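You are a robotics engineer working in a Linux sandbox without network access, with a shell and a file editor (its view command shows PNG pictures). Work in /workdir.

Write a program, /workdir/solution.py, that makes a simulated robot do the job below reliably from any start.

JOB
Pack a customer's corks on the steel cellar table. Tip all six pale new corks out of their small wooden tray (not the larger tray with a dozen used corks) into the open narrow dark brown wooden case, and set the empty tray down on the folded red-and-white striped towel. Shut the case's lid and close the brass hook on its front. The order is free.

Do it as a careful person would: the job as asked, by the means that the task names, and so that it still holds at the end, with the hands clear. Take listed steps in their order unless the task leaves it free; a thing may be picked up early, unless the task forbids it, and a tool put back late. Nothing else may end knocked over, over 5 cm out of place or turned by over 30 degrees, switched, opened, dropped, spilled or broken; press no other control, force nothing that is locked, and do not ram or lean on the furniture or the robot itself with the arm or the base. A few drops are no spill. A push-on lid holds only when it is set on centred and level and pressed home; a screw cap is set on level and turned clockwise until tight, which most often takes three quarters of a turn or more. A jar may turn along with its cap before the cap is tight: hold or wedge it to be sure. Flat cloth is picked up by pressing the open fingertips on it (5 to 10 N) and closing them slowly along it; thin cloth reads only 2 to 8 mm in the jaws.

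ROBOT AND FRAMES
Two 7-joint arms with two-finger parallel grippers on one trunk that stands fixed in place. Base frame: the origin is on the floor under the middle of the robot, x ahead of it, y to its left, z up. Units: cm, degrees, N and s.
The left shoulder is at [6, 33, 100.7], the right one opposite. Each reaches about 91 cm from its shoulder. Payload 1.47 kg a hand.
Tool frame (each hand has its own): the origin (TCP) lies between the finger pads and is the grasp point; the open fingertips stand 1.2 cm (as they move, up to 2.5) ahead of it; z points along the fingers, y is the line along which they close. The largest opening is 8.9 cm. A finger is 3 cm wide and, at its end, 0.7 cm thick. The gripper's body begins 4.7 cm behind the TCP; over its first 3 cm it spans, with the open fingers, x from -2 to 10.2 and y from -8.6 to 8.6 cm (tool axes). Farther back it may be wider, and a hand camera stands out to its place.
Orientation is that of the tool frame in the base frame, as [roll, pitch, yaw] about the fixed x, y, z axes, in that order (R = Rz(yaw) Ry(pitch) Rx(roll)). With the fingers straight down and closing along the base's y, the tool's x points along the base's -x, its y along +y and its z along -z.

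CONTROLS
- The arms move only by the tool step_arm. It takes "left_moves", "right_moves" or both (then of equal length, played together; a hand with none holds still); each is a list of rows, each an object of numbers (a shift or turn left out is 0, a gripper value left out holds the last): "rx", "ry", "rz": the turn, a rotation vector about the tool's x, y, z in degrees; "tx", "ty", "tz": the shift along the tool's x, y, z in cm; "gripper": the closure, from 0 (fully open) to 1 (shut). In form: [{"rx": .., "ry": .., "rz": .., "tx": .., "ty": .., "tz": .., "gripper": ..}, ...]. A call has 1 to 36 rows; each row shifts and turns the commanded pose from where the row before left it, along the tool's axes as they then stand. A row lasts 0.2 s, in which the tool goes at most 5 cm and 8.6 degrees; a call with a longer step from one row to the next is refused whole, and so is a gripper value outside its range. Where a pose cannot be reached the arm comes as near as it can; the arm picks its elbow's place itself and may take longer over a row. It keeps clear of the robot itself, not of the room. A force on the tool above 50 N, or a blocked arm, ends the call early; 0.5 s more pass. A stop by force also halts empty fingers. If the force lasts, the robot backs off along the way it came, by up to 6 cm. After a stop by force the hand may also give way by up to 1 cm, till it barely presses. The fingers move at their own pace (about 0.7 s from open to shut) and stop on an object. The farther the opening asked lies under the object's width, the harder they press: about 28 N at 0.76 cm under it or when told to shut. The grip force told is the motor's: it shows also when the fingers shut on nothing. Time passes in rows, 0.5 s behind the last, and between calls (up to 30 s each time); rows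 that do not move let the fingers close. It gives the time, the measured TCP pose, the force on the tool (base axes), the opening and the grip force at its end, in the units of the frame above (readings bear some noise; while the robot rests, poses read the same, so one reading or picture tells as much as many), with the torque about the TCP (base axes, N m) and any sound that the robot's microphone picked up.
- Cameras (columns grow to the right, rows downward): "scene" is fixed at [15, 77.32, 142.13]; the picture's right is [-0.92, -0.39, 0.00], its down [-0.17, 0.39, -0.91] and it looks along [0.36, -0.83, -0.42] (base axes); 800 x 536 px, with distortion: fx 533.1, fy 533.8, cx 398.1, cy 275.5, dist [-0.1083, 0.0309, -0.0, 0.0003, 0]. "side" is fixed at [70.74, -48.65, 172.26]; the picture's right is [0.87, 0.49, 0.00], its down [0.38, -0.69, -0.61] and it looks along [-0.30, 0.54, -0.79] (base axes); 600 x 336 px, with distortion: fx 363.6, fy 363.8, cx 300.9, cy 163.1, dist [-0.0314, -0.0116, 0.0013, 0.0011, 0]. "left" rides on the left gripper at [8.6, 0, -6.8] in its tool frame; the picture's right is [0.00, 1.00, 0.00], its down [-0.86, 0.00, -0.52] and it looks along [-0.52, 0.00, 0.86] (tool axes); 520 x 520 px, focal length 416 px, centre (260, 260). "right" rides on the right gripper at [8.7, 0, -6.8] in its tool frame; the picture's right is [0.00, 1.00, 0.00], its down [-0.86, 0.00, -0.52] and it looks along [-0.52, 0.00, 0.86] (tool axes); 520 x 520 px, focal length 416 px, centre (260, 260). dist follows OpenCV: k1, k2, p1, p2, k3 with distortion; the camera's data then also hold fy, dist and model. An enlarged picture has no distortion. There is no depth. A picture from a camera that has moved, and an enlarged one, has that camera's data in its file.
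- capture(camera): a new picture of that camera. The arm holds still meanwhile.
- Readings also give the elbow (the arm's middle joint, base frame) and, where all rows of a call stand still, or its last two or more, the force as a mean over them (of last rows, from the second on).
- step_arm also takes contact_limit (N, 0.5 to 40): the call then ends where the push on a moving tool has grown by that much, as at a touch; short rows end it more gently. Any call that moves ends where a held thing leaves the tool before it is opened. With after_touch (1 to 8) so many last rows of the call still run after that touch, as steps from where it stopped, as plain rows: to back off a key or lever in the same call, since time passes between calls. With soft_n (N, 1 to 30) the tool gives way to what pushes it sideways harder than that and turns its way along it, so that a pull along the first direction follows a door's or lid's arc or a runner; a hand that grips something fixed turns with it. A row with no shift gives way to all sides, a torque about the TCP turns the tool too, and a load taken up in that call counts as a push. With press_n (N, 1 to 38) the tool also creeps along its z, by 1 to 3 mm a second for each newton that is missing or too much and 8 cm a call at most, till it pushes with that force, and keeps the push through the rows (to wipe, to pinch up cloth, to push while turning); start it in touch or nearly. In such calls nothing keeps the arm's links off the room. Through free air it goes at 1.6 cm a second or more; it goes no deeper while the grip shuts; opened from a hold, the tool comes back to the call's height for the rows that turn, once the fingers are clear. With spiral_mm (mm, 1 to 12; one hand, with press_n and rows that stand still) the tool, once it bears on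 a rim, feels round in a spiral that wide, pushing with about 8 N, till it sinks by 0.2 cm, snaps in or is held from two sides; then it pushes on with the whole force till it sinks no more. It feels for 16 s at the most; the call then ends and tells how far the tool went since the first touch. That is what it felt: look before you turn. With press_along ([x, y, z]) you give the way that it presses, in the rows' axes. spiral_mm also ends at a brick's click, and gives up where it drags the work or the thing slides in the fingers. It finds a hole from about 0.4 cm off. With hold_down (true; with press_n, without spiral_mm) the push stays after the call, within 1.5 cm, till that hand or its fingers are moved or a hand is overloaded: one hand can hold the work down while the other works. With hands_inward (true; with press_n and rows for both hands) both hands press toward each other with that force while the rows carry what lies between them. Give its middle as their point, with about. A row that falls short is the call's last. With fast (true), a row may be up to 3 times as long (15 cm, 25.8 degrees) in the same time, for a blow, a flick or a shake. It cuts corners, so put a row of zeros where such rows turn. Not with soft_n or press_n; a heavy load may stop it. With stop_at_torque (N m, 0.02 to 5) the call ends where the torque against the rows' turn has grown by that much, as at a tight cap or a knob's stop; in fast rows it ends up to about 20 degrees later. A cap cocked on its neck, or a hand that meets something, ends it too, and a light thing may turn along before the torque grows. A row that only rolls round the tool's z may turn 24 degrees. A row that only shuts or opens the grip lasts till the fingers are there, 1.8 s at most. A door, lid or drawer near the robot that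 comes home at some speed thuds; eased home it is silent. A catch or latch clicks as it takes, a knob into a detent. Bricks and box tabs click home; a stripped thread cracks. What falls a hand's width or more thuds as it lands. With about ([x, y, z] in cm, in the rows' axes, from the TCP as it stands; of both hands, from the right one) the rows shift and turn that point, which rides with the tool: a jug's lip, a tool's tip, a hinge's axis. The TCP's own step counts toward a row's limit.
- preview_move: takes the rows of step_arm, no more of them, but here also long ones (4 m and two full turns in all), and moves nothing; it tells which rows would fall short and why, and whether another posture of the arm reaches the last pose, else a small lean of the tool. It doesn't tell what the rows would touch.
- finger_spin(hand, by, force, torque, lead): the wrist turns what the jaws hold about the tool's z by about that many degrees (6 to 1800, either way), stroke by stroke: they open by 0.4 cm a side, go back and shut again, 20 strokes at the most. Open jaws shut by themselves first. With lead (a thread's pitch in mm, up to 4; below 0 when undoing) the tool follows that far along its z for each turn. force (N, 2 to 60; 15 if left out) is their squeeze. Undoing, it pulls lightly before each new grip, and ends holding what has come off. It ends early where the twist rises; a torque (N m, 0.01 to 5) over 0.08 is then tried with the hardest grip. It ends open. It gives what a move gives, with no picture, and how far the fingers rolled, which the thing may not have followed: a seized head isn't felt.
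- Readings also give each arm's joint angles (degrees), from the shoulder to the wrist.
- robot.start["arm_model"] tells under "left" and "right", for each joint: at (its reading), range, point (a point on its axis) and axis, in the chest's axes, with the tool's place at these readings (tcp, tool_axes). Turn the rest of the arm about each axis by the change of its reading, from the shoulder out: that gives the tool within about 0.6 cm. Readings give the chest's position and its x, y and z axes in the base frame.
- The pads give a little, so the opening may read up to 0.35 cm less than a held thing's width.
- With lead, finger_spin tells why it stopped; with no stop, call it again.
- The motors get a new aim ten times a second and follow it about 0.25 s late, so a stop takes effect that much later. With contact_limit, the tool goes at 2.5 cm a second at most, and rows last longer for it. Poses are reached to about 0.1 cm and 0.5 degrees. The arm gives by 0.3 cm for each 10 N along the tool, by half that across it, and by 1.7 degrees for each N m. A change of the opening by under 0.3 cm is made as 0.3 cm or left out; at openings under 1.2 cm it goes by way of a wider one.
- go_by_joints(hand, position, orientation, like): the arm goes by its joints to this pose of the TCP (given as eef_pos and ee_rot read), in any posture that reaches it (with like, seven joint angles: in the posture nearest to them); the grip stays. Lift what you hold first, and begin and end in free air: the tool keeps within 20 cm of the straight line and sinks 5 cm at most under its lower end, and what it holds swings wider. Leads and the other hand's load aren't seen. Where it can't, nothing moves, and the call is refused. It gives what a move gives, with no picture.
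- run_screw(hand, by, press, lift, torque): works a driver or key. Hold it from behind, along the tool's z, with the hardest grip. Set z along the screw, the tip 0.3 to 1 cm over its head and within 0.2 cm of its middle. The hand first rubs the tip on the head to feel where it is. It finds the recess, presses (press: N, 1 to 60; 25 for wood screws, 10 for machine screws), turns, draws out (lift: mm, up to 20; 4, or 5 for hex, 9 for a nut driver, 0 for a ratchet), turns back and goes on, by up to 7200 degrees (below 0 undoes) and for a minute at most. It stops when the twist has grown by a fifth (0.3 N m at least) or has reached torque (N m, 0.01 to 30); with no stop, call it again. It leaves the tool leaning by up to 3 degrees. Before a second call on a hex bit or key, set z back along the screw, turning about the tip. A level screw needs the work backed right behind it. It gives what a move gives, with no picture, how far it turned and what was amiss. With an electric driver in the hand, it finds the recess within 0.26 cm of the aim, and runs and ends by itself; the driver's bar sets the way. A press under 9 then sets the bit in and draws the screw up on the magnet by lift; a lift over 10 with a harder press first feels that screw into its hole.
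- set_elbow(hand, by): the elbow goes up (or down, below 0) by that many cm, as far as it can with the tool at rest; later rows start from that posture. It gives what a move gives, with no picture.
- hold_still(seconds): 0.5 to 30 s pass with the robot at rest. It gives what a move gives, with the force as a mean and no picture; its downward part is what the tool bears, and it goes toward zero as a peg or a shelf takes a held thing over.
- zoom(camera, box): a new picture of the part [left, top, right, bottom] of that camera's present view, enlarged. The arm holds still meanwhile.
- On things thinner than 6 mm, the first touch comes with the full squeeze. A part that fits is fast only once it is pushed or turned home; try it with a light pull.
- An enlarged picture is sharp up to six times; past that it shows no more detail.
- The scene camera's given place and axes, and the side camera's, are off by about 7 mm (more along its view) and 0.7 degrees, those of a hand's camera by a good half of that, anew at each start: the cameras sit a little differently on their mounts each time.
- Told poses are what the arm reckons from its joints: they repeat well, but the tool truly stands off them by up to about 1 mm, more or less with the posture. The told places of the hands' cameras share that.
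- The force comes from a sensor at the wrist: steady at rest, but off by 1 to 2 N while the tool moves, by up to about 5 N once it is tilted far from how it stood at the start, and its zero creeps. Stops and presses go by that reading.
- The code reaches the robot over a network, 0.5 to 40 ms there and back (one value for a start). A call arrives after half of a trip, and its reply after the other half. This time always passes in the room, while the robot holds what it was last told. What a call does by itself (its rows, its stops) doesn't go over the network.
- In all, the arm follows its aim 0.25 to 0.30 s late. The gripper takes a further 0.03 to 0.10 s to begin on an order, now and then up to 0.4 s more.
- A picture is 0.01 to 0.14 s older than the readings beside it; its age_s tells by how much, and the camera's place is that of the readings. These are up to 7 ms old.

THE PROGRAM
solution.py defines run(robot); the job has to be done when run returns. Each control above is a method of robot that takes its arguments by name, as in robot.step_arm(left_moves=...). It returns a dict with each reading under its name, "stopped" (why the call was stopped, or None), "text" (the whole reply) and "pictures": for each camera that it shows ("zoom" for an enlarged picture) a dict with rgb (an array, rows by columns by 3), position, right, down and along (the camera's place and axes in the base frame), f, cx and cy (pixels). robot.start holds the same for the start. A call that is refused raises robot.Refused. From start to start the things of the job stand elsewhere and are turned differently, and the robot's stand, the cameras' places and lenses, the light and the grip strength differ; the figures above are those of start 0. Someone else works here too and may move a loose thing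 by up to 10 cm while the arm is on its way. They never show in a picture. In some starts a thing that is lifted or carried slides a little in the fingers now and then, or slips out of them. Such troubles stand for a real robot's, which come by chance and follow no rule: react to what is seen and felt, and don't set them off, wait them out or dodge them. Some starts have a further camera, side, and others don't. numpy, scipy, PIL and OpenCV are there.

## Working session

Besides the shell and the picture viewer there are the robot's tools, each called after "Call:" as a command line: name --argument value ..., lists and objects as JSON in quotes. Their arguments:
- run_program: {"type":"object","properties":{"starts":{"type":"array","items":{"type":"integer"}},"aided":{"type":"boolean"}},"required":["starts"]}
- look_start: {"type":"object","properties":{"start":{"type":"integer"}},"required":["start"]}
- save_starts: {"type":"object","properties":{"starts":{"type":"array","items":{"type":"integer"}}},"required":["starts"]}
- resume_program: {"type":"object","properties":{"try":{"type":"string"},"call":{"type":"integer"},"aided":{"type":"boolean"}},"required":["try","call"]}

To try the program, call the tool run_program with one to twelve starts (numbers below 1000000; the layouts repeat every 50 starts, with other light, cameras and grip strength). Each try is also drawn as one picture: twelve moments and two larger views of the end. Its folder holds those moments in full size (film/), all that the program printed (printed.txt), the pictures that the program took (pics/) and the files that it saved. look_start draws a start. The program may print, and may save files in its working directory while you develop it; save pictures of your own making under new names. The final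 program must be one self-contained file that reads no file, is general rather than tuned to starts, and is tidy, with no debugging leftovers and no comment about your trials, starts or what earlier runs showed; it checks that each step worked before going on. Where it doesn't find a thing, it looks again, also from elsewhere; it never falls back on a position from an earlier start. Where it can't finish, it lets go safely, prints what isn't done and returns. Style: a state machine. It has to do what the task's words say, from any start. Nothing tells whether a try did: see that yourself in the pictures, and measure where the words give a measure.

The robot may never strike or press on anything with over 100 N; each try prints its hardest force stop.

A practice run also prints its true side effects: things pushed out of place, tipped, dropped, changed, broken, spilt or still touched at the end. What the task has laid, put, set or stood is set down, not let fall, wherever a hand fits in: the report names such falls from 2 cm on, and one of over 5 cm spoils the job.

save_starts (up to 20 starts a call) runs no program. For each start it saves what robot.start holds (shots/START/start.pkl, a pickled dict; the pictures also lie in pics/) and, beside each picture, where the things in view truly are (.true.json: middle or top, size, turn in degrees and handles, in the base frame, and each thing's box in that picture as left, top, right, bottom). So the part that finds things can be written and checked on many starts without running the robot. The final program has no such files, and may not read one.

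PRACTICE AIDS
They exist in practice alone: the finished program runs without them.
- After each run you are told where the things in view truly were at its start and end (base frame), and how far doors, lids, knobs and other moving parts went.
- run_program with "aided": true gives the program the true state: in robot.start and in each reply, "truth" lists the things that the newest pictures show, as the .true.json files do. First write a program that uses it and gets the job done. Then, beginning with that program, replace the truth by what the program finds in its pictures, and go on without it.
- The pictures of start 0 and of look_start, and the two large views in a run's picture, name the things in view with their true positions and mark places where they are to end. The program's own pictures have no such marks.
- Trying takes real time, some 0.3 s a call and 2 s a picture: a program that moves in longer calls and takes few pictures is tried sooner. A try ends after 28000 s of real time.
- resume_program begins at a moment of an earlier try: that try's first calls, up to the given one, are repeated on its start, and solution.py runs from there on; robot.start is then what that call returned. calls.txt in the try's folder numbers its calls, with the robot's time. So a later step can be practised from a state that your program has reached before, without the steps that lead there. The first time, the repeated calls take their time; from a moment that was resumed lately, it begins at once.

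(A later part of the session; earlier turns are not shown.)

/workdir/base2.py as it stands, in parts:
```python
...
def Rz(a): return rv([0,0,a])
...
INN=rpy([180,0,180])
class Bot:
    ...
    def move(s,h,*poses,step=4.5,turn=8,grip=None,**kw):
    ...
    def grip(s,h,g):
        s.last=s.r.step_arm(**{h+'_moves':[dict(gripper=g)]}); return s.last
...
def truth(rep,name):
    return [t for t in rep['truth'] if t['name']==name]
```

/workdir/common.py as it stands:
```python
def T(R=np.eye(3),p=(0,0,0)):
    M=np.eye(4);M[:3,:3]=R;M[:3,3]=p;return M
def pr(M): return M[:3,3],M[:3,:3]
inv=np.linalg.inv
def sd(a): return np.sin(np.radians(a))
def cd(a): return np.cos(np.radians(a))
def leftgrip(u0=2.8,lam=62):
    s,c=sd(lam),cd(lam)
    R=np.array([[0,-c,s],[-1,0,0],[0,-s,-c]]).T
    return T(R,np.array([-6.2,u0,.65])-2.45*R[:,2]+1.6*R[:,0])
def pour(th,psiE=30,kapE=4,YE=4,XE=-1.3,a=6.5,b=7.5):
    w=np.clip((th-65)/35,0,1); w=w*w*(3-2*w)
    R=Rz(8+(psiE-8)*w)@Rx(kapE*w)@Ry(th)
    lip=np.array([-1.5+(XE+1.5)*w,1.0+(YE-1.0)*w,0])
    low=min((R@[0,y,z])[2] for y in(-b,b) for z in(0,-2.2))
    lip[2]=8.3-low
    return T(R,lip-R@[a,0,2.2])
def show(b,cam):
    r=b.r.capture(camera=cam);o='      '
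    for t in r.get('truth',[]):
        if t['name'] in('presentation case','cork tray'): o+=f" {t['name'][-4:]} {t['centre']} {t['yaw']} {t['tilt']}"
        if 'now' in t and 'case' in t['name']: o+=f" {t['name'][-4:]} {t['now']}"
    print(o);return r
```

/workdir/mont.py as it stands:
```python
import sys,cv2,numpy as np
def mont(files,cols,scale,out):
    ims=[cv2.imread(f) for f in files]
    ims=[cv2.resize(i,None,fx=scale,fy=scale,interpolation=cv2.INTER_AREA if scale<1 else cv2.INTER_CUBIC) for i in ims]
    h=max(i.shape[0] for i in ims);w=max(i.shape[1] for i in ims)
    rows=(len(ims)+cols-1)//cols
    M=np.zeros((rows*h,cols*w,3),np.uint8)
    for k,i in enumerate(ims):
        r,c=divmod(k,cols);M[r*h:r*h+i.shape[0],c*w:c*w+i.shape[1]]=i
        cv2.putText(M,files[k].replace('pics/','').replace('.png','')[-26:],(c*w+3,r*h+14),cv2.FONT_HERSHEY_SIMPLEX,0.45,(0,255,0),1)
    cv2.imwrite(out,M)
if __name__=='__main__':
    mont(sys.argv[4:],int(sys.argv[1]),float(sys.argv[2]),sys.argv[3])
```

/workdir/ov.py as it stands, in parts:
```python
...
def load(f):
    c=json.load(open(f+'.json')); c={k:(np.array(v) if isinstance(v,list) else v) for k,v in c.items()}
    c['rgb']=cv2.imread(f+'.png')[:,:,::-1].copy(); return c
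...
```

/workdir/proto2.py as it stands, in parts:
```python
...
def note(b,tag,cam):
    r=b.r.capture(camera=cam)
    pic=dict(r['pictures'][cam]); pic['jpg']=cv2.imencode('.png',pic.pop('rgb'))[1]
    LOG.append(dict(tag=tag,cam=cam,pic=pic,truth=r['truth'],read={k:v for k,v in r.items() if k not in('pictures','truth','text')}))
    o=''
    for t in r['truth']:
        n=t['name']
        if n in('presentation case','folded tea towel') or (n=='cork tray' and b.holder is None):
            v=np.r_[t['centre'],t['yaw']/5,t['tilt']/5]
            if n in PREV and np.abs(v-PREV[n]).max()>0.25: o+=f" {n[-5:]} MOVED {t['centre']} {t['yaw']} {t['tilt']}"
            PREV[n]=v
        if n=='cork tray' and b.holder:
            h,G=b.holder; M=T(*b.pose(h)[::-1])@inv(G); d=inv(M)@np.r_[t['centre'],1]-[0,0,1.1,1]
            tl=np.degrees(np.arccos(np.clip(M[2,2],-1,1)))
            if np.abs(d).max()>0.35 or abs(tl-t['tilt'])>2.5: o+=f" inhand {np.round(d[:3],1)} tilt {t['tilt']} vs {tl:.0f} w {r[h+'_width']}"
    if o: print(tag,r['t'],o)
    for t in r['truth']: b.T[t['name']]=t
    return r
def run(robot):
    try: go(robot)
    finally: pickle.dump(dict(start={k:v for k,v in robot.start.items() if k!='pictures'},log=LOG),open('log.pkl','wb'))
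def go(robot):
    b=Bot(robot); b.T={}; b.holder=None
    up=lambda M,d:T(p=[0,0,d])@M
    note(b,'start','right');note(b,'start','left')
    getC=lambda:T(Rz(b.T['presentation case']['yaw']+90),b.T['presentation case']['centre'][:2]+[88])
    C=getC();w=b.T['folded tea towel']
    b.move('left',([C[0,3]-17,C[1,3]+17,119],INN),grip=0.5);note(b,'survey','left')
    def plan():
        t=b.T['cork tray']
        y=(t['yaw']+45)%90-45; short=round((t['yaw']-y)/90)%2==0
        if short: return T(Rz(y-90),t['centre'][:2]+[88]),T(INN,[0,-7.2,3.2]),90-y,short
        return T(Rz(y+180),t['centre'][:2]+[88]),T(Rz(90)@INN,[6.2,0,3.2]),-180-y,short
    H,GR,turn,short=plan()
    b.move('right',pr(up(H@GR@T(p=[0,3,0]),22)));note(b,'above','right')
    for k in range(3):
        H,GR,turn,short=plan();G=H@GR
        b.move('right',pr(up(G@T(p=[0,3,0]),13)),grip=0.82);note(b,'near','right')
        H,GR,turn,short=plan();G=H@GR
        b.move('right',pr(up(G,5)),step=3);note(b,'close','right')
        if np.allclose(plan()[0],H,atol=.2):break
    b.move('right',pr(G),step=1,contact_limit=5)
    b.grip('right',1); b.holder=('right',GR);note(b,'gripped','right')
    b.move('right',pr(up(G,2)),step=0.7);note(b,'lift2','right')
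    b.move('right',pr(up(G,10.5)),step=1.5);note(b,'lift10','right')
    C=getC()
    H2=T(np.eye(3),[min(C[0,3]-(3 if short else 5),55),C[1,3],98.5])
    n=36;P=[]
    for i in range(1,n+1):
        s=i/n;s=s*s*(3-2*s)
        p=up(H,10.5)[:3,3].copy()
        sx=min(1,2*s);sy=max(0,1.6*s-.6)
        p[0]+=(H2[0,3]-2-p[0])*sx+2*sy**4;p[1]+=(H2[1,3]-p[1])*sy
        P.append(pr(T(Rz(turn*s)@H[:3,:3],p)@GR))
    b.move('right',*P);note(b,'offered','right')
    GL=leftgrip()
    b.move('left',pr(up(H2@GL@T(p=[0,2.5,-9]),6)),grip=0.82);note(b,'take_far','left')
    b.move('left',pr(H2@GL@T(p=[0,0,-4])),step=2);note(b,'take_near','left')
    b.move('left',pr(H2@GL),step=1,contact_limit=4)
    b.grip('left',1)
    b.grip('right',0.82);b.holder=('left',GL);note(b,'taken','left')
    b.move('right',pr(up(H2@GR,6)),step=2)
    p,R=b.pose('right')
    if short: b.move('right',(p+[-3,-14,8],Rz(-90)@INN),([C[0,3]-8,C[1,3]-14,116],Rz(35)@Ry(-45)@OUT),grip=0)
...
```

View /workdir/v/a.png

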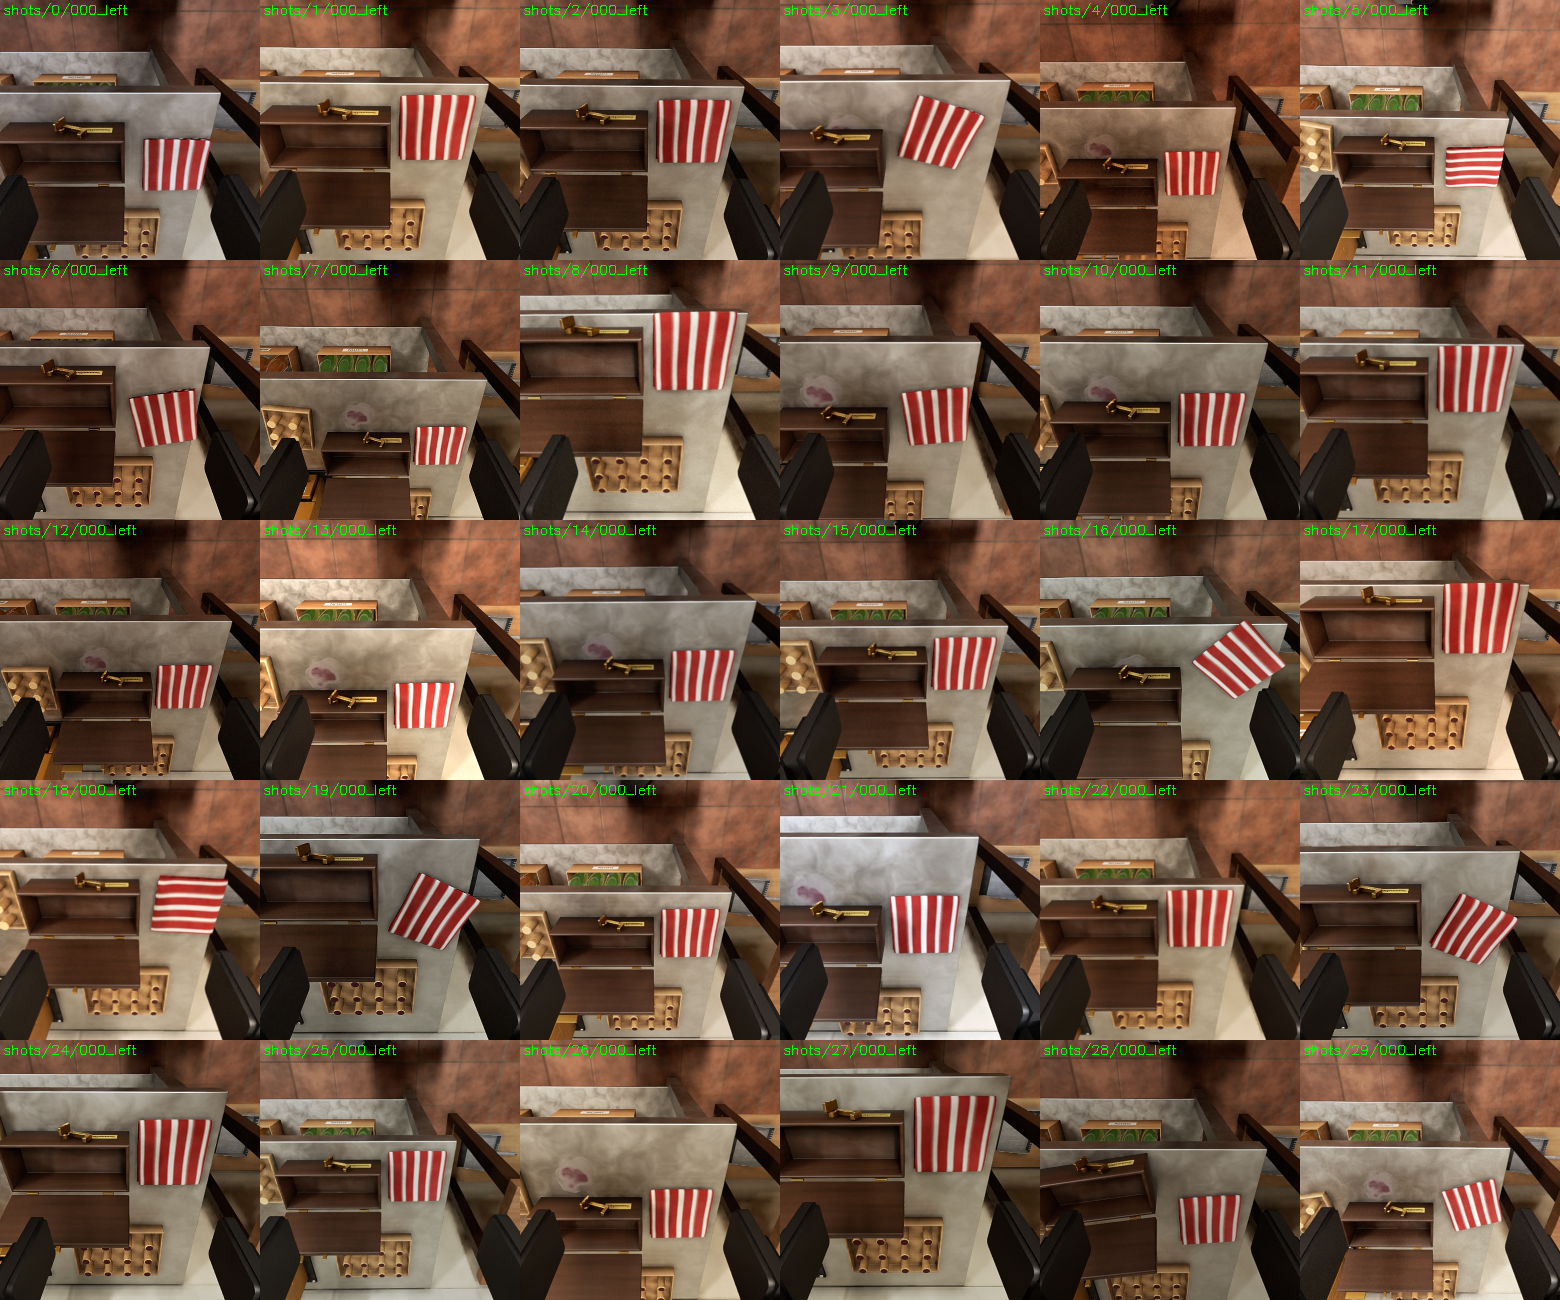

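```bash
cd /workdir && ls runs/009_start1/film; python3 mont.py 2 0.9 v/a.png shots/1/pics/000_scene.png shots/2/pics/000_side.png shots/5/pics/000_scene.png $(ls runs/009_start1/film/*.png | sed -n 8p)
```

```text
00_0s.png
01_6s.png
02_21s.png
03_26s.png
04_32s.png
05_46s.png
06_53s.png
07_64s.png
08_76s.png
09_83s.png
10_96s.png
11_97s.png
```

View /workdir/v/a.png

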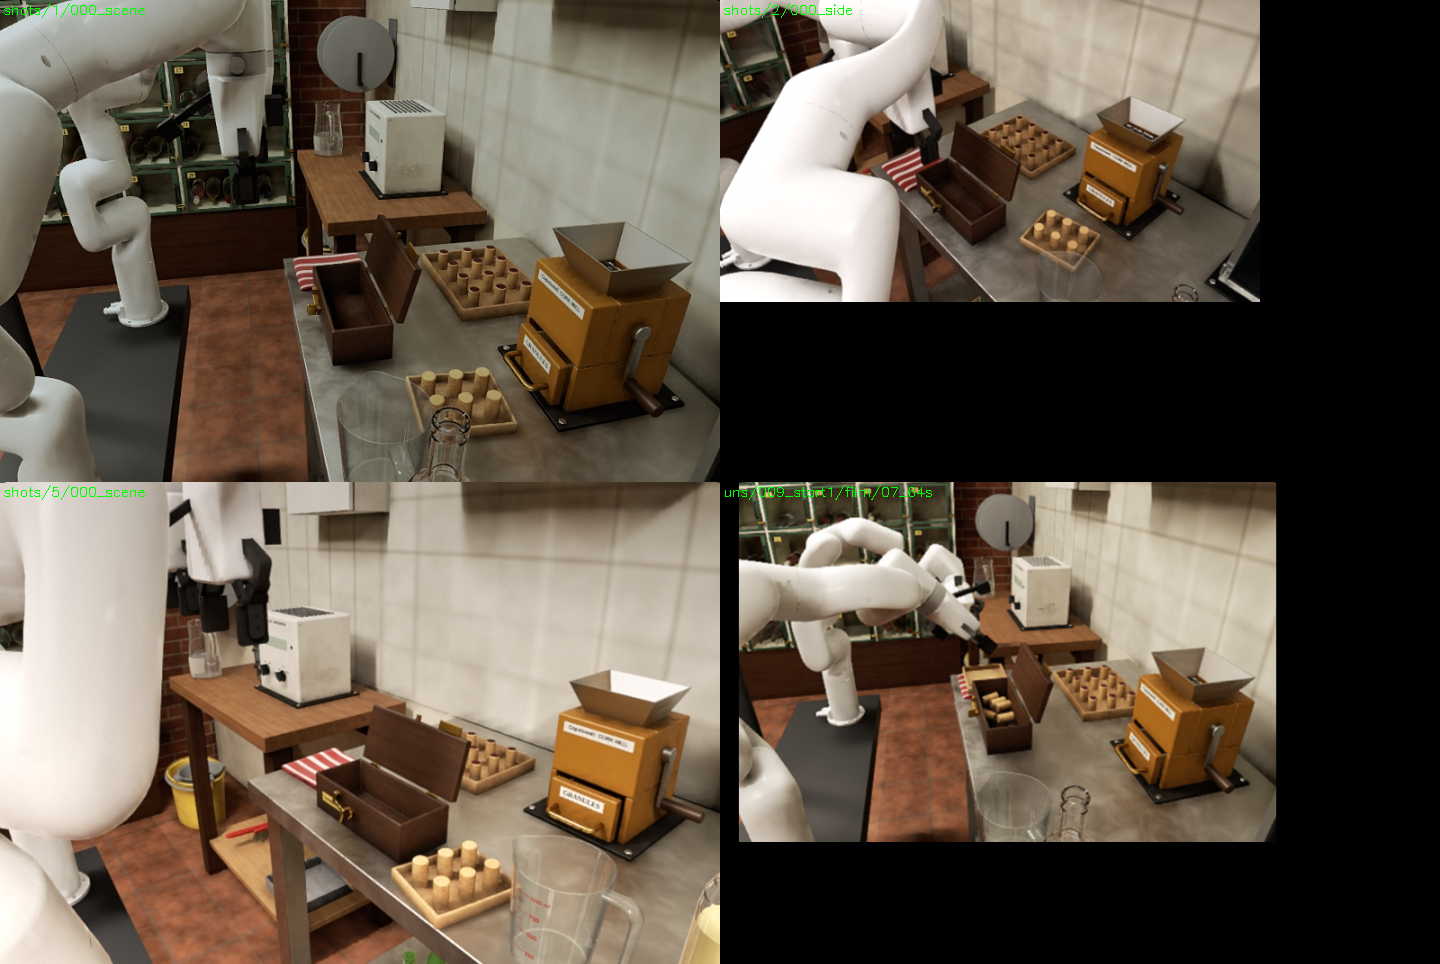

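```bash
cd /workdir && python3 - <<'E'
s=open('proto2.py').read()
s=s.replace("read={k:v for k,v in r.items() if k not in('pictures','truth','text')}","t=r['t'],holder=b.holder,read={k:v for k,v in b.last.items() if k not in('pictures','truth','text','arm_model')}")
s=s.replace("w {r[h+'_width']}","w {b.last[h+'_width']}")
s=s.replace("""    b.move('left',([C[0,3]-17,C[1,3]+17,119],INN),grip=0.5);note(b,'survey','left')
""","""    b.move('left',([42,16,120],INN));note(b,'survey','left')
    b.grip('left',1);note(b,'survey_shut','left')
    b.move('right',([42,-20,120],INN));note(b,'survey','right')
    b.grip('right',1);note(b,'survey_shut','right')
""")
s=s.replace("T(Rz(90)@INN,[6.2,0,3.2])","T(Rz(90)@INN,[6.2,2.25,3.2])")
s=s.replace("""    b.move('right',pr(up(H@GR@T(p=[0,3,0]),22)));note(b,'above','right')
""","""    b.move('right',pr(up(H@GR@T(p=[0,3,0]),22)),grip=0.82);note(b,'above','right')
""")
a=s.index("    b.move('right',pr(up(G,10.5))");e=s.index("    GL=leftgrip()")
s=s[:a]+"""    b.move('right',pr(up(G,16)),step=1.8);note(b,'lift16','right')
    C=getC()
    H2=T(np.eye(3),[min(C[0,3]-(3 if short else 5),55),C[1,3],98.5])
    n=36;P=[]
    for i in range(1,n+1):
        s=i/n;s=s*s*(3-2*s)
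        p=up(H,16)[:3,3].copy()
        sx=min(1,2*s);sy=max(0,1.6*s-.6)
        p[0]+=(H2[0,3]-2-p[0])*sx+2*sy**4;p[1]+=(H2[1,3]-p[1])*sy;p[2]-=5.5*sy**2
        P.append(pr(T(Rz(turn*s)@H[:3,:3],p)@GR))
    b.move('right',*P);note(b,'offered','right')
"""+s[e:]
s=s.replace("for t in r['truth']: b.T[t['name']]=t","""if 'cork tray' in b.T and b.holder and not [t for t in r['truth'] if t['name']=='cork tray']: print(tag,'tray unseen')
    for t in r['truth']: b.T[t['name']]=t""")
open('proto2.py','w').write(s)
E
cat base2.py common.py lidfn.py proto2.py > solution.py; python3 -c "import solution"
```

```text
(no output)
```

Call:
run_program --starts '[2,8,3,4,5,6,17,19,23,28]' --aided true

```text
start 2: the program crashed; ended at 0 s after 1 calls; force stops 0; side effects: none; picture: runs/010_start2/film.png
truly, at the start (base frame, cm): cork tray middle [65.3, -27.1, 89.1], turned 102.0 degrees; presentation case middle [53.4, -2.0, 91.7], turned -90.0 degrees; new cork middle [69.0, -30.9, 90.8], turned 52.0 degrees; new cork middle [68.0, -26.5, 90.8], turned 105.0 degrees; new cork middle [67.1, -22.1, 90.8], turned 158.0 degrees; new cork middle [63.5, -32.1, 90.8], turned 87.0 degrees; new cork middle [62.6, -27.7, 90.8], turned -176.0 degrees; new cork middle [61.6, -23.3, 90.8], turned -43.0 degrees; folded tea towel middle [53.4, 20.0, 88.8], turned 90.0 degrees; sommelier case lid middle [61.4, -2.1, 100.9], turned to 105.0 degrees (shut 0.0, open 105.0); sommelier case hook middle [46.9, -0.4, 92.6], turned to 70.0 degrees (shut 0.0, open 70.0); measuring jug middle [49.9, -43.0, 95.2], turned -90.0 degrees
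truly, at the end (base frame, cm): cork tray middle [65.3, -27.1, 89.1], turned 102.0 degrees; presentation case middle [53.4, -2.0, 91.7], turned -90.0 degrees; new cork middle [69.0, -30.9, 90.8], turned 52.0 degrees; new cork middle [68.0, -26.5, 90.8], turned 105.0 degrees; new cork middle [67.1, -22.1, 90.8], turned 158.0 degrees; new cork middle [63.5, -32.1, 90.8], turned 87.0 degrees; new cork middle [62.6, -27.7, 90.8], turned -176.0 degrees; new cork middle [61.6, -23.3, 90.8], turned -43.0 degrees; folded tea towel middle [53.4, 20.0, 88.8], turned 90.0 degrees; sommelier case lid middle [61.4, -2.1, 100.9], turned to 105.0 degrees (shut 0.0, open 105.0); sommelier case hook middle [46.9, -0.4, 92.6], turned to 70.0 degrees (shut 0.0, open 70.0); measuring jug middle [49.9, -43.0, 95.2], turned -90.0 degrees
truly, parts that move: sommelier case lid turns from 0 (shut) to 105 (open) degrees: 105 at the start, 105 to 105 on the way, 105 at the end; sommelier case hook turns from 0 (shut) to 70 (open) degrees: 70 at the start, 70 to 70 on the way, 70 at the end
Traceback (most recent call last):
  File "solution.py", line 110, in run
    try: go(robot)
         ~~^^^^^^^
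  File "solution.py", line 115, in go
    note(b,'start','right');note(b,'start','left')
    ~~~~^^^^^^^^^^^^^^^^^^^
  File "solution.py", line 93, in note
    LOG.append(dict(tag=tag,cam=cam,pic=pic,truth=r['truth'],t=r['t'],holder=b.holder,read={k:v for k,v in b.last.items() if k not in('pictures','truth','text','arm_model')}))
                                                               ~^^^^^
KeyError: 't'

start 8: the program crashed; ended at 0 s after 1 calls; force stops 0; side effects: none; picture: runs/010_start8/film.png
truly, at the start (base frame, cm): cork tray middle [59.8, -35.7, 89.1], turned -2.0 degrees; presentation case middle [45.4, -7.0, 91.7], turned -90.0 degrees; new cork middle [55.2, -38.3, 90.8], turned -52.0 degrees; new cork middle [59.7, -38.5, 90.8], turned 1.0 degrees; new cork middle [64.2, -38.6, 90.8], turned 54.0 degrees; new cork middle [55.4, -32.7, 90.8], turned -17.0 degrees; new cork middle [59.9, -32.9, 90.8], turned 80.0 degrees; new cork middle [64.4, -33.0, 90.8], turned -147.0 degrees; folded tea towel middle [45.4, 15.0, 88.8], turned 90.0 degrees; sommelier case lid middle [53.4, -7.1, 100.9], turned to 105.0 degrees (shut 0.0, open 105.0); sommelier case hook middle [38.9, -5.4, 92.6], turned to 70.0 degrees (shut 0.0, open 70.0); measuring jug middle [41.9, -47.9, 95.2], turned -90.0 degrees
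truly, at the end (base frame, cm): cork tray middle [59.8, -35.7, 89.1], turned -2.0 degrees; presentation case middle [45.4, -7.0, 91.7], turned -90.0 degrees; new cork middle [55.2, -38.3, 90.8], turned -52.0 degrees; new cork middle [59.7, -38.5, 90.8], turned 1.0 degrees; new cork middle [64.2, -38.6, 90.8], turned 54.0 degrees; new cork middle [55.4, -32.7, 90.8], turned -17.0 degrees; new cork middle [59.9, -32.9, 90.8], turned 80.0 degrees; new cork middle [64.4, -33.0, 90.8], turned -147.0 degrees; folded tea towel middle [45.4, 15.0, 88.8], turned 90.0 degrees; sommelier case lid middle [53.4, -7.1, 100.9], turned to 105.0 degrees (shut 0.0, open 105.0); sommelier case hook middle [38.9, -5.4, 92.6], turned to 70.0 degrees (shut 0.0, open 70.0); measuring jug middle [41.9, -47.9, 95.2], turned -90.0 degrees
truly, parts that move: sommelier case lid turns from 0 (shut) to 105 (open) degrees: 105 at the start, 105 to 105 on the way, 105 at the end; sommelier case hook turns from 0 (shut) to 70 (open) degrees: 70 at the start, 70 to 70 on the way, 70 at the end
Traceback (most recent call last):
  File "solution.py", line 110, in run
    try: go(robot)
         ~~^^^^^^^
  File "solution.py", line 115, in go
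    note(b,'start','right');note(b,'start','left')
    ~~~~^^^^^^^^^^^^^^^^^^^
  File "solution.py", line 93, in note
    LOG.append(dict(tag=tag,cam=cam,pic=pic,truth=r['truth'],t=r['t'],holder=b.holder,read={k:v for k,v in b.last.items() if k not in('pictures','truth','text','arm_model')}))
                                                               ~^^^^^
KeyError: 't'

start 3: the program crashed; ended at 0 s after 1 calls; force stops 0; side effects: none; picture: runs/010_start3/film.png
truly, at the start (base frame, cm): cork tray middle [64.8, -32.0, 89.1], turned 7.0 degrees; presentation case middle [59.0, -8.5, 91.7], turned -90.0 degrees; new cork middle [60.7, -35.4, 90.8], turned -42.0 degrees; new cork middle [65.2, -34.8, 90.8], turned 10.0 degrees; new cork middle [69.6, -34.2, 90.8], turned 63.0 degrees; new cork middle [60.0, -29.8, 90.8], turned -7.0 degrees; new cork middle [64.4, -29.2, 90.8], turned 89.0 degrees; new cork middle [68.9, -28.6, 90.8], turned -138.0 degrees; folded tea towel middle [55.2, 16.5, 88.8], turned -108.0 degrees; sommelier case lid middle [67.0, -8.6, 100.9], turned to 105.0 degrees (shut 0.0, open 105.0); sommelier case hook middle [52.5, -6.9, 92.6], turned to 70.0 degrees (shut 0.0, open 70.0)
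truly, at the end (base frame, cm): cork tray middle [64.8, -32.0, 89.1], turned 7.0 degrees; presentation case middle [59.0, -8.5, 91.7], turned -90.0 degrees; new cork middle [60.7, -35.4, 90.8], turned -42.0 degrees; new cork middle [65.2, -34.8, 90.8], turned 10.0 degrees; new cork middle [69.6, -34.2, 90.8], turned 63.0 degrees; new cork middle [60.0, -29.8, 90.8], turned -7.0 degrees; new cork middle [64.4, -29.2, 90.8], turned 89.0 degrees; new cork middle [68.9, -28.6, 90.8], turned -138.0 degrees; folded tea towel middle [55.2, 16.5, 88.8], turned -108.0 degrees; sommelier case lid middle [67.0, -8.6, 100.9], turned to 105.0 degrees (shut 0.0, open 105.0); sommelier case hook middle [52.5, -6.9, 92.6], turned to 70.0 degrees (shut 0.0, open 70.0)
truly, parts that move: sommelier case lid turns from 0 (shut) to 105 (open) degrees: 105 at the start, 105 to 105 on the way, 105 at the end; sommelier case hook turns from 0 (shut) to 70 (open) degrees: 70 at the start, 70 to 70 on the way, 70 at the end
Traceback (most recent call last):
  File "solution.py", line 110, in run
    try: go(robot)
         ~~^^^^^^^
  File "solution.py", line 115, in go
    note(b,'start','right');note(b,'start','left')
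    ~~~~^^^^^^^^^^^^^^^^^^^
  File "solution.py", line 93, in note
    LOG.append(dict(tag=tag,cam=cam,pic=pic,truth=r['truth'],t=r['t'],holder=b.holder,read={k:v for k,v in b.last.items() if k not in('pictures','truth','text','arm_model')}))
                                                               ~^^^^^
KeyError: 't'

start 4: the program crashed; ended at 0 s after 1 calls; force stops 0; side effects: none; picture: runs/010_start4/film.png
truly, at the start (base frame, cm): cork tray middle [59.2, -30.5, 89.1], turned 90.0 degrees; presentation case middle [63.4, -7.0, 91.7], turned -90.0 degrees; new cork middle [62.0, -35.0, 90.8], turned 40.0 degrees; new cork middle [62.0, -30.5, 90.8], turned 93.0 degrees; new cork middle [62.0, -26.0, 90.8], turned 146.0 degrees; new cork middle [56.4, -35.0, 90.8], turned 75.0 degrees; new cork middle [56.4, -30.5, 90.8], turned 172.0 degrees; new cork middle [56.4, -26.0, 90.8], turned -55.0 degrees; folded tea towel middle [63.4, 15.0, 88.8], turned 90.0 degrees; sommelier case lid middle [71.4, -7.0, 100.9], turned to 105.0 degrees (shut 0.0, open 105.0); sommelier case hook middle [56.9, -5.4, 92.6], turned to 70.0 degrees (shut 0.0, open 70.0)
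truly, at the end (base frame, cm): cork tray middle [59.2, -30.5, 89.1], turned 90.0 degrees; presentation case middle [63.4, -7.0, 91.7], turned -90.0 degrees; new cork middle [62.0, -35.0, 90.8], turned 40.0 degrees; new cork middle [62.0, -30.5, 90.8], turned 93.0 degrees; new cork middle [62.0, -26.0, 90.8], turned 146.0 degrees; new cork middle [56.4, -35.0, 90.8], turned 75.0 degrees; new cork middle [56.4, -30.5, 90.8], turned 172.0 degrees; new cork middle [56.4, -26.0, 90.8], turned -55.0 degrees; folded tea towel middle [63.4, 15.0, 88.8], turned 90.0 degrees; sommelier case lid middle [71.4, -7.0, 100.9], turned to 105.0 degrees (shut 0.0, open 105.0); sommelier case hook middle [56.9, -5.4, 92.6], turned to 70.0 degrees (shut 0.0, open 70.0)
truly, parts that move: sommelier case lid turns from 0 (shut) to 105 (open) degrees: 105 at the start, 105 to 105 on the way, 105 at the end; sommelier case hook turns from 0 (shut) to 70 (open) degrees: 70 at the start, 70 to 70 on the way, 70 at the end
Traceback (most recent call last):
  File "solution.py", line 110, in run
    try: go(robot)
         ~~^^^^^^^
  File "solution.py", line 115, in go
    note(b,'start','right');note(b,'start','left')
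    ~~~~^^^^^^^^^^^^^^^^^^^
  File "solution.py", line 93, in note
    LOG.append(dict(tag=tag,cam=cam,pic=pic,truth=r['truth'],t=r['t'],holder=b.holder,read={k:v for k,v in b.last.items() if k not in('pictures','truth','text','arm_model')}))
                                                               ~^^^^^
KeyError: 't'

start 5: the program crashed; ended at 0 s after 1 calls; force stops 0; side effects: none; picture: runs/010_start5/film.png
truly, at the start (base frame, cm): cork tray middle [56.0, -24.2, 89.1], turned 169.0 degrees; presentation case middle [58.8, -2.0, 91.7], turned -90.0 degrees; new cork middle [61.0, -22.3, 90.8], turned 119.0 degrees; new cork middle [56.5, -21.5, 90.8], turned 172.0 degrees; new cork middle [52.1, -20.6, 90.8], turned -135.0 degrees; new cork middle [59.9, -27.8, 90.8], turned 154.0 degrees; new cork middle [55.5, -26.9, 90.8], turned -110.0 degrees; new cork middle [51.0, -26.1, 90.8], turned 24.0 degrees; folded tea towel middle [64.0, 22.2, 88.8], turned -178.0 degrees; sommelier case lid middle [66.8, -2.1, 100.9], turned to 105.0 degrees (shut 0.0, open 105.0); sommelier case hook middle [52.3, -0.4, 92.6], turned to 70.0 degrees (shut 0.0, open 70.0)
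truly, at the end (base frame, cm): cork tray middle [56.0, -24.2, 89.1], turned 169.0 degrees; presentation case middle [58.8, -2.0, 91.7], turned -90.0 degrees; new cork middle [61.0, -22.3, 90.8], turned 119.0 degrees; new cork middle [56.5, -21.5, 90.8], turned 172.0 degrees; new cork middle [52.1, -20.6, 90.8], turned -135.0 degrees; new cork middle [59.9, -27.8, 90.8], turned 154.0 degrees; new cork middle [55.5, -26.9, 90.8], turned -110.0 degrees; new cork middle [51.0, -26.1, 90.8], turned 24.0 degrees; folded tea towel middle [64.0, 22.2, 88.8], turned -178.0 degrees; sommelier case lid middle [66.8, -2.1, 100.9], turned to 105.0 degrees (shut 0.0, open 105.0); sommelier case hook middle [52.3, -0.4, 92.6], turned to 70.0 degrees (shut 0.0, open 70.0)
truly, parts that move: sommelier case lid turns from 0 (shut) to 105 (open) degrees: 105 at the start, 105 to 105 on the way, 105 at the end; sommelier case hook turns from 0 (shut) to 70 (open) degrees: 70 at the start, 70 to 70 on the way, 70 at the end
Traceback (most recent call last):
  File "solution.py", line 110, in run
    try: go(robot)
         ~~^^^^^^^
  File "solution.py", line 115, in go
    note(b,'start','right');note(b,'start','left')
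    ~~~~^^^^^^^^^^^^^^^^^^^
  File "solution.py", line 93, in note
    LOG.append(dict(tag=tag,cam=cam,pic=pic,truth=r['truth'],t=r['t'],holder=b.holder,read={k:v for k,v in b.last.items() if k not in('pictures','truth','text','arm_model')}))
                                                               ~^^^^^
KeyError: 't'

start 6: the program crashed; ended at 0 s after 1 calls; force stops 0; side effects: none; picture: runs/010_start6/film.png
truly, at the start (base frame, cm): cork tray middle [51.4, -25.0, 89.1], turned 86.0 degrees; presentation case middle [52.1, -2.0, 91.7], turned -90.0 degrees; new cork middle [53.9, -29.7, 90.8], turned 36.0 degrees; new cork middle [54.2, -25.2, 90.8], turned 89.0 degrees; new cork middle [54.5, -20.7, 90.8], turned 142.0 degrees; new cork middle [48.3, -29.3, 90.8], turned 71.0 degrees; new cork middle [48.6, -24.8, 90.8], turned 168.0 degrees; new cork middle [48.9, -20.3, 90.8], turned -59.0 degrees; folded tea towel middle [61.1, 22.2, 88.8], turned -79.0 degrees; sommelier case lid middle [60.1, -2.1, 100.9], turned to 105.0 degrees (shut 0.0, open 105.0); sommelier case hook middle [45.6, -0.4, 92.6], turned to 70.0 degrees (shut 0.0, open 70.0); measuring jug middle [48.6, -43.0, 95.2], turned -90.0 degrees
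truly, at the end (base frame, cm): cork tray middle [51.4, -25.0, 89.1], turned 86.0 degrees; presentation case middle [52.1, -2.0, 91.7], turned -90.0 degrees; new cork middle [53.9, -29.7, 90.8], turned 36.0 degrees; new cork middle [54.2, -25.2, 90.8], turned 89.0 degrees; new cork middle [54.5, -20.7, 90.8], turned 142.0 degrees; new cork middle [48.3, -29.3, 90.8], turned 71.0 degrees; new cork middle [48.6, -24.8, 90.8], turned 168.0 degrees; new cork middle [48.9, -20.3, 90.8], turned -59.0 degrees; folded tea towel middle [61.1, 22.2, 88.8], turned -79.0 degrees; sommelier case lid middle [60.1, -2.1, 100.9], turned to 105.0 degrees (shut 0.0, open 105.0); sommelier case hook middle [45.6, -0.4, 92.6], turned to 70.0 degrees (shut 0.0, open 70.0); measuring jug middle [48.6, -43.0, 95.2], turned -90.0 degrees
truly, parts that move: sommelier case lid turns from 0 (shut) to 105 (open) degrees: 105 at the start, 105 to 105 on the way, 105 at the end; sommelier case hook turns from 0 (shut) to 70 (open) degrees: 70 at the start, 70 to 70 on the way, 70 at the end
Traceback (most recent call last):
  File "solution.py", line 110, in run
    try: go(robot)
         ~~^^^^^^^
  File "solution.py", line 115, in go
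    note(b,'start','right');note(b,'start','left')
    ~~~~^^^^^^^^^^^^^^^^^^^
  File "solution.py", line 93, in note
    LOG.append(dict(tag=tag,cam=cam,pic=pic,truth=r['truth'],t=r['t'],holder=b.holder,read={k:v for k,v in b.last.items() if k not in('pictures','truth','text','arm_model')}))
                                                               ~^^^^^
KeyError: 't'

start 17: the program crashed; ended at 0 s after 1 calls; force stops 0; side effects: none; picture: runs/010_start17/film.png
truly, at the start (base frame, cm): cork tray middle [57.7, -22.7, 89.1], turned -72.0 degrees; presentation case middle [45.3, 3.0, 91.7], turned -90.0 degrees; new cork middle [53.7, -19.3, 90.8], turned -122.0 degrees; new cork middle [55.0, -23.5, 90.8], turned -70.0 degrees; new cork middle [56.4, -27.8, 90.8], turned -17.0 degrees; new cork middle [59.0, -17.6, 90.8], turned -87.0 degrees; new cork middle [60.4, -21.9, 90.8], turned 9.0 degrees; new cork middle [61.7, -26.1, 90.8], turned 142.0 degrees; folded tea towel middle [45.3, 25.0, 88.8], turned 90.0 degrees; sommelier case lid middle [53.3, 2.9, 100.9], turned to 105.0 degrees (shut 0.0, open 105.0); sommelier case hook middle [38.8, 4.6, 92.6], turned to 70.0 degrees (shut 0.0, open 70.0)
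truly, at the end (base frame, cm): cork tray middle [57.7, -22.7, 89.1], turned -72.0 degrees; presentation case middle [45.3, 3.0, 91.7], turned -90.0 degrees; new cork middle [53.7, -19.3, 90.8], turned -122.0 degrees; new cork middle [55.0, -23.5, 90.8], turned -70.0 degrees; new cork middle [56.4, -27.8, 90.8], turned -17.0 degrees; new cork middle [59.0, -17.6, 90.8], turned -87.0 degrees; new cork middle [60.4, -21.9, 90.8], turned 9.0 degrees; new cork middle [61.7, -26.1, 90.8], turned 142.0 degrees; folded tea towel middle [45.3, 25.0, 88.8], turned 90.0 degrees; sommelier case lid middle [53.3, 2.9, 100.9], turned to 105.0 degrees (shut 0.0, open 105.0); sommelier case hook middle [38.8, 4.6, 92.6], turned to 70.0 degrees (shut 0.0, open 70.0)
truly, parts that move: sommelier case lid turns from 0 (shut) to 105 (open) degrees: 105 at the start, 105 to 105 on the way, 105 at the end; sommelier case hook turns from 0 (shut) to 70 (open) degrees: 70 at the start, 70 to 70 on the way, 70 at the end
Traceback (most recent call last):
  File "solution.py", line 110, in run
    try: go(robot)
         ~~^^^^^^^
  File "solution.py", line 115, in go
    note(b,'start','right');note(b,'start','left')
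    ~~~~^^^^^^^^^^^^^^^^^^^
  File "solution.py", line 93, in note
    LOG.append(dict(tag=tag,cam=cam,pic=pic,truth=r['truth'],t=r['t'],holder=b.holder,read={k:v for k,v in b.last.items() if k not in('pictures','truth','text','arm_model')}))
                                                               ~^^^^^
KeyError: 't'

start 19: the program crashed; ended at 0 s after 1 calls; force stops 0; side effects: none; picture: runs/010_start19/film.png
truly, at the start (base frame, cm): cork tray middle [45.8, -24.0, 89.1], turned -180.0 degrees; presentation case middle [45.8, -2.0, 91.7], turned -90.0 degrees; new cork middle [50.3, -21.2, 90.8], turned 130.0 degrees; new cork middle [45.8, -21.2, 90.8], turned -177.0 degrees; new cork middle [41.3, -21.2, 90.8], turned -124.0 degrees; new cork middle [50.3, -26.8, 90.8], turned 165.0 degrees; new cork middle [45.8, -26.8, 90.8], turned -99.0 degrees; new cork middle [41.3, -26.8, 90.8], turned 35.0 degrees; folded tea towel middle [54.4, 22.6, 88.8], turned -114.0 degrees; sommelier case lid middle [53.8, -2.1, 100.9], turned to 105.0 degrees (shut 0.0, open 105.0); sommelier case hook middle [39.3, -0.4, 92.6], turned to 70.0 degrees (shut 0.0, open 70.0); measuring jug middle [42.3, -42.9, 95.2], turned -90.0 degrees
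truly, at the end (base frame, cm): cork tray middle [45.8, -24.0, 89.1], turned -180.0 degrees; presentation case middle [45.8, -2.0, 91.7], turned -90.0 degrees; new cork middle [50.3, -21.2, 90.8], turned 130.0 degrees; new cork middle [45.8, -21.2, 90.8], turned -177.0 degrees; new cork middle [41.3, -21.2, 90.8], turned -124.0 degrees; new cork middle [50.3, -26.8, 90.8], turned 165.0 degrees; new cork middle [45.8, -26.8, 90.8], turned -99.0 degrees; new cork middle [41.3, -26.8, 90.8], turned 35.0 degrees; folded tea towel middle [54.4, 22.6, 88.8], turned -114.0 degrees; sommelier case lid middle [53.8, -2.1, 100.9], turned to 105.0 degrees (shut 0.0, open 105.0); sommelier case hook middle [39.3, -0.4, 92.6], turned to 70.0 degrees (shut 0.0, open 70.0); measuring jug middle [42.3, -42.9, 95.2], turned -90.0 degrees
truly, parts that move: sommelier case lid turns from 0 (shut) to 105 (open) degrees: 105 at the start, 105 to 105 on the way, 105 at the end; sommelier case hook turns from 0 (shut) to 70 (open) degrees: 70 at the start, 70 to 70 on the way, 70 at the end
Traceback (most recent call last):
  File "solution.py", line 110, in run
    try: go(robot)
         ~~^^^^^^^
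  File "solution.py", line 115, in go
    note(b,'start','right');note(b,'start','left')
    ~~~~^^^^^^^^^^^^^^^^^^^
  File "solution.py", line 93, in note
    LOG.append(dict(tag=tag,cam=cam,pic=pic,truth=r['truth'],t=r['t'],holder=b.holder,read={k:v for k,v in b.last.items() if k not in('pictures','truth','text','arm_model')}))
                                                               ~^^^^^
KeyError: 't'

start 23: the program crashed; ended at 0 s after 1 calls; force stops 0; side effects: none; picture: runs/010_start23/film.png
truly, at the start (base frame, cm): cork tray middle [55.5, -19.0, 89.1], turned -9.0 degrees; presentation case middle [49.8, 3.0, 91.7], turned -90.0 degrees; new cork middle [50.6, -21.1, 90.8], turned -59.0 degrees; new cork middle [55.1, -21.7, 90.8], turned -6.0 degrees; new cork middle [59.5, -22.4, 90.8], turned 47.0 degrees; new cork middle [51.5, -15.5, 90.8], turned -24.0 degrees; new cork middle [55.9, -16.2, 90.8], turned 73.0 degrees; new cork middle [60.4, -16.9, 90.8], turned -154.0 degrees; folded tea towel middle [56.8, 27.2, 88.8], turned 63.0 degrees; sommelier case lid middle [57.8, 3.0, 100.9], turned to 105.0 degrees (shut 0.0, open 105.0); sommelier case hook middle [43.3, 4.6, 92.6], turned to 70.0 degrees (shut 0.0, open 70.0); measuring jug middle [46.3, -37.9, 95.2], turned -90.0 degrees
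truly, at the end (base frame, cm): cork tray middle [55.5, -19.0, 89.1], turned -9.0 degrees; presentation case middle [49.8, 3.0, 91.7], turned -90.0 degrees; new cork middle [50.6, -21.1, 90.8], turned -59.0 degrees; new cork middle [55.1, -21.7, 90.8], turned -6.0 degrees; new cork middle [59.5, -22.4, 90.8], turned 47.0 degrees; new cork middle [51.5, -15.5, 90.8], turned -24.0 degrees; new cork middle [55.9, -16.2, 90.8], turned 73.0 degrees; new cork middle [60.4, -16.9, 90.8], turned -154.0 degrees; folded tea towel middle [56.8, 27.2, 88.8], turned 63.0 degrees; sommelier case lid middle [57.8, 3.0, 100.9], turned to 105.0 degrees (shut 0.0, open 105.0); sommelier case hook middle [43.3, 4.6, 92.6], turned to 70.0 degrees (shut 0.0, open 70.0); measuring jug middle [46.3, -37.9, 95.2], turned -90.0 degrees
truly, parts that move: sommelier case lid turns from 0 (shut) to 105 (open) degrees: 105 at the start, 105 to 105 on the way, 105 at the end; sommelier case hook turns from 0 (shut) to 70 (open) degrees: 70 at the start, 70 to 70 on the way, 70 at the end
Traceback (most recent call last):
  File "solution.py", line 110, in run
    try: go(robot)
         ~~^^^^^^^
  File "solution.py", line 115, in go
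    note(b,'start','right');note(b,'start','left')
    ~~~~^^^^^^^^^^^^^^^^^^^
  File "solution.py", line 93, in note
    LOG.append(dict(tag=tag,cam=cam,pic=pic,truth=r['truth'],t=r['t'],holder=b.holder,read={k:v for k,v in b.last.items() if k not in('pictures','truth','text','arm_model')}))
                                                               ~^^^^^
KeyError: 't'

start 28: the program crashed; ended at 0 s after 1 calls; force stops 0; side effects: none; picture: runs/010_start28/film.png
truly, at the start (base frame, cm): cork tray middle [59.0, -33.8, 89.1], turned -180.0 degrees; presentation case middle [50.8, -12.2, 91.7], turned -80.0 degrees; new cork middle [63.5, -31.0, 90.8], turned 130.0 degrees; new cork middle [59.0, -31.0, 90.8], turned -177.0 degrees; new cork middle [54.5, -31.0, 90.8], turned -124.0 degrees; new cork middle [63.5, -36.6, 90.8], turned 165.0 degrees; new cork middle [59.0, -36.6, 90.8], turned -99.0 degrees; new cork middle [54.5, -36.6, 90.8], turned 35.0 degrees; folded tea towel middle [63.0, 14.3, 88.8], turned 94.0 degrees; sommelier case lid middle [58.7, -10.9, 100.9], turned to 105.0 degrees (shut 0.0, open 105.0); sommelier case hook middle [44.1, -11.7, 92.6], turned to 70.0 degrees (shut 0.0, open 70.0)
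truly, at the end (base frame, cm): cork tray middle [59.0, -33.8, 89.1], turned -180.0 degrees; presentation case middle [50.8, -12.2, 91.7], turned -80.0 degrees; new cork middle [63.5, -31.0, 90.8], turned 130.0 degrees; new cork middle [59.0, -31.0, 90.8], turned -177.0 degrees; new cork middle [54.5, -31.0, 90.8], turned -124.0 degrees; new cork middle [63.5, -36.6, 90.8], turned 165.0 degrees; new cork middle [59.0, -36.6, 90.8], turned -99.0 degrees; new cork middle [54.5, -36.6, 90.8], turned 35.0 degrees; folded tea towel middle [63.0, 14.3, 88.8], turned 94.0 degrees; sommelier case lid middle [58.7, -10.9, 100.9], turned to 105.0 degrees (shut 0.0, open 105.0); sommelier case hook middle [44.1, -11.7, 92.6], turned to 70.0 degrees (shut 0.0, open 70.0)
truly, parts that move: sommelier case lid turns from 0 (shut) to 105 (open) degrees: 105 at the start, 105 to 105 on the way, 105 at the end; sommelier case hook turns from 0 (shut) to 70 (open) degrees: 70 at the start, 70 to 70 on the way, 70 at the end
Traceback (most recent call last):
  File "solution.py", line 110, in run
    try: go(robot)
         ~~^^^^^^^
  File "solution.py", line 115, in go
    note(b,'start','right');note(b,'start','left')
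    ~~~~^^^^^^^^^^^^^^^^^^^
  File "solution.py", line 93, in note
    LOG.append(dict(tag=tag,cam=cam,pic=pic,truth=r['truth'],t=r['t'],holder=b.holder,read={k:v for k,v in b.last.items() if k not in('pictures','truth','text','arm_model')}))
                                                               ~^^^^^
KeyError: 't'
```

```bash
cd /workdir && rm -rf runs/010_* && sed -i "s/t=r\['t'\],holder/t=b.last['t'],holder/; s/print(tag,r\['t'\],o)/print(tag,b.last['t'],o)/" proto2.py && cat base2.py common.py lidfn.py proto2.py > solution.py && cat > stub.py <<'E'
import pickle,json,glob,numpy as np,sys,os
from scipy.spatial.transform import Rotation as Rot
class Stub:
    class Refused(Exception): pass
    def __init__(s,n):
        s.start=pickle.load(open(f'/workdir/shots/{n}/start.pkl','rb'))
        s.truth=[];seen=set()
        for f in glob.glob(f'/workdir/shots/{n}/pics/*.true.json'):
            for t in json.load(open(f))['things']:
                k=(t['name'],tuple(t['centre']))
                if k not in seen: seen.add(k);s.truth.append(t)
        s.start['truth']=s.truth
        s.r={k:v for k,v in s.start.items() if k not in('pictures','truth')}
    def step_arm(s,**kw):
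        for h in('left','right'):
            rows=kw.get(h+'_moves')
            if not rows: continue
            assert 1<=len(rows)<=36
            p=np.array(s.r[h+'_eef_pos']);R=Rot.from_euler('xyz',s.r[h+'_ee_rot'],degrees=True)
            for r in rows:
                t=np.array([r.get(k,0) for k in('tx','ty','tz')]);w=np.array([r.get(k,0) for k in('rx','ry','rz')])
                assert np.linalg.norm(t)<=5 and np.linalg.norm(w)<=8.6
                p=p+R.apply(t);R=R*Rot.from_rotvec(w,degrees=True)
                if 'gripper' in r: assert 0<=r['gripper']<=1; s.r[h+'_width']=8.88*(1-r['gripper'])
                s.r['t']+=.2
            s.r[h+'_eef_pos']=p.tolist();s.r[h+'_ee_rot']=R.as_euler('xyz',degrees=True).tolist()
        return dict(s.r,stopped=None)
    def capture(s,camera): return dict(text='',pictures={camera:dict(s.start['pictures'][camera])},truth=s.truth)
if __name__=='__main__':
    import solution; os.chdir('/tmp'); solution.run(Stub(int(sys.argv[1])))
E
python3 stub.py 2 | tail -3
```

```text
low_towel 40.60000000000004  inhand [ 11.9 -47.1  -3.2] tilt 0 vs 0 w 0.0
corks [[15.6, -28.9, 2.8], [14.6, -24.5, 2.8], [13.7, -20.1, 2.8], [10.1, -30.1, 2.8], [9.2, -25.7, 2.8], [8.2, -21.3, 2.8]]
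lid 105.0 hook 70.0
```

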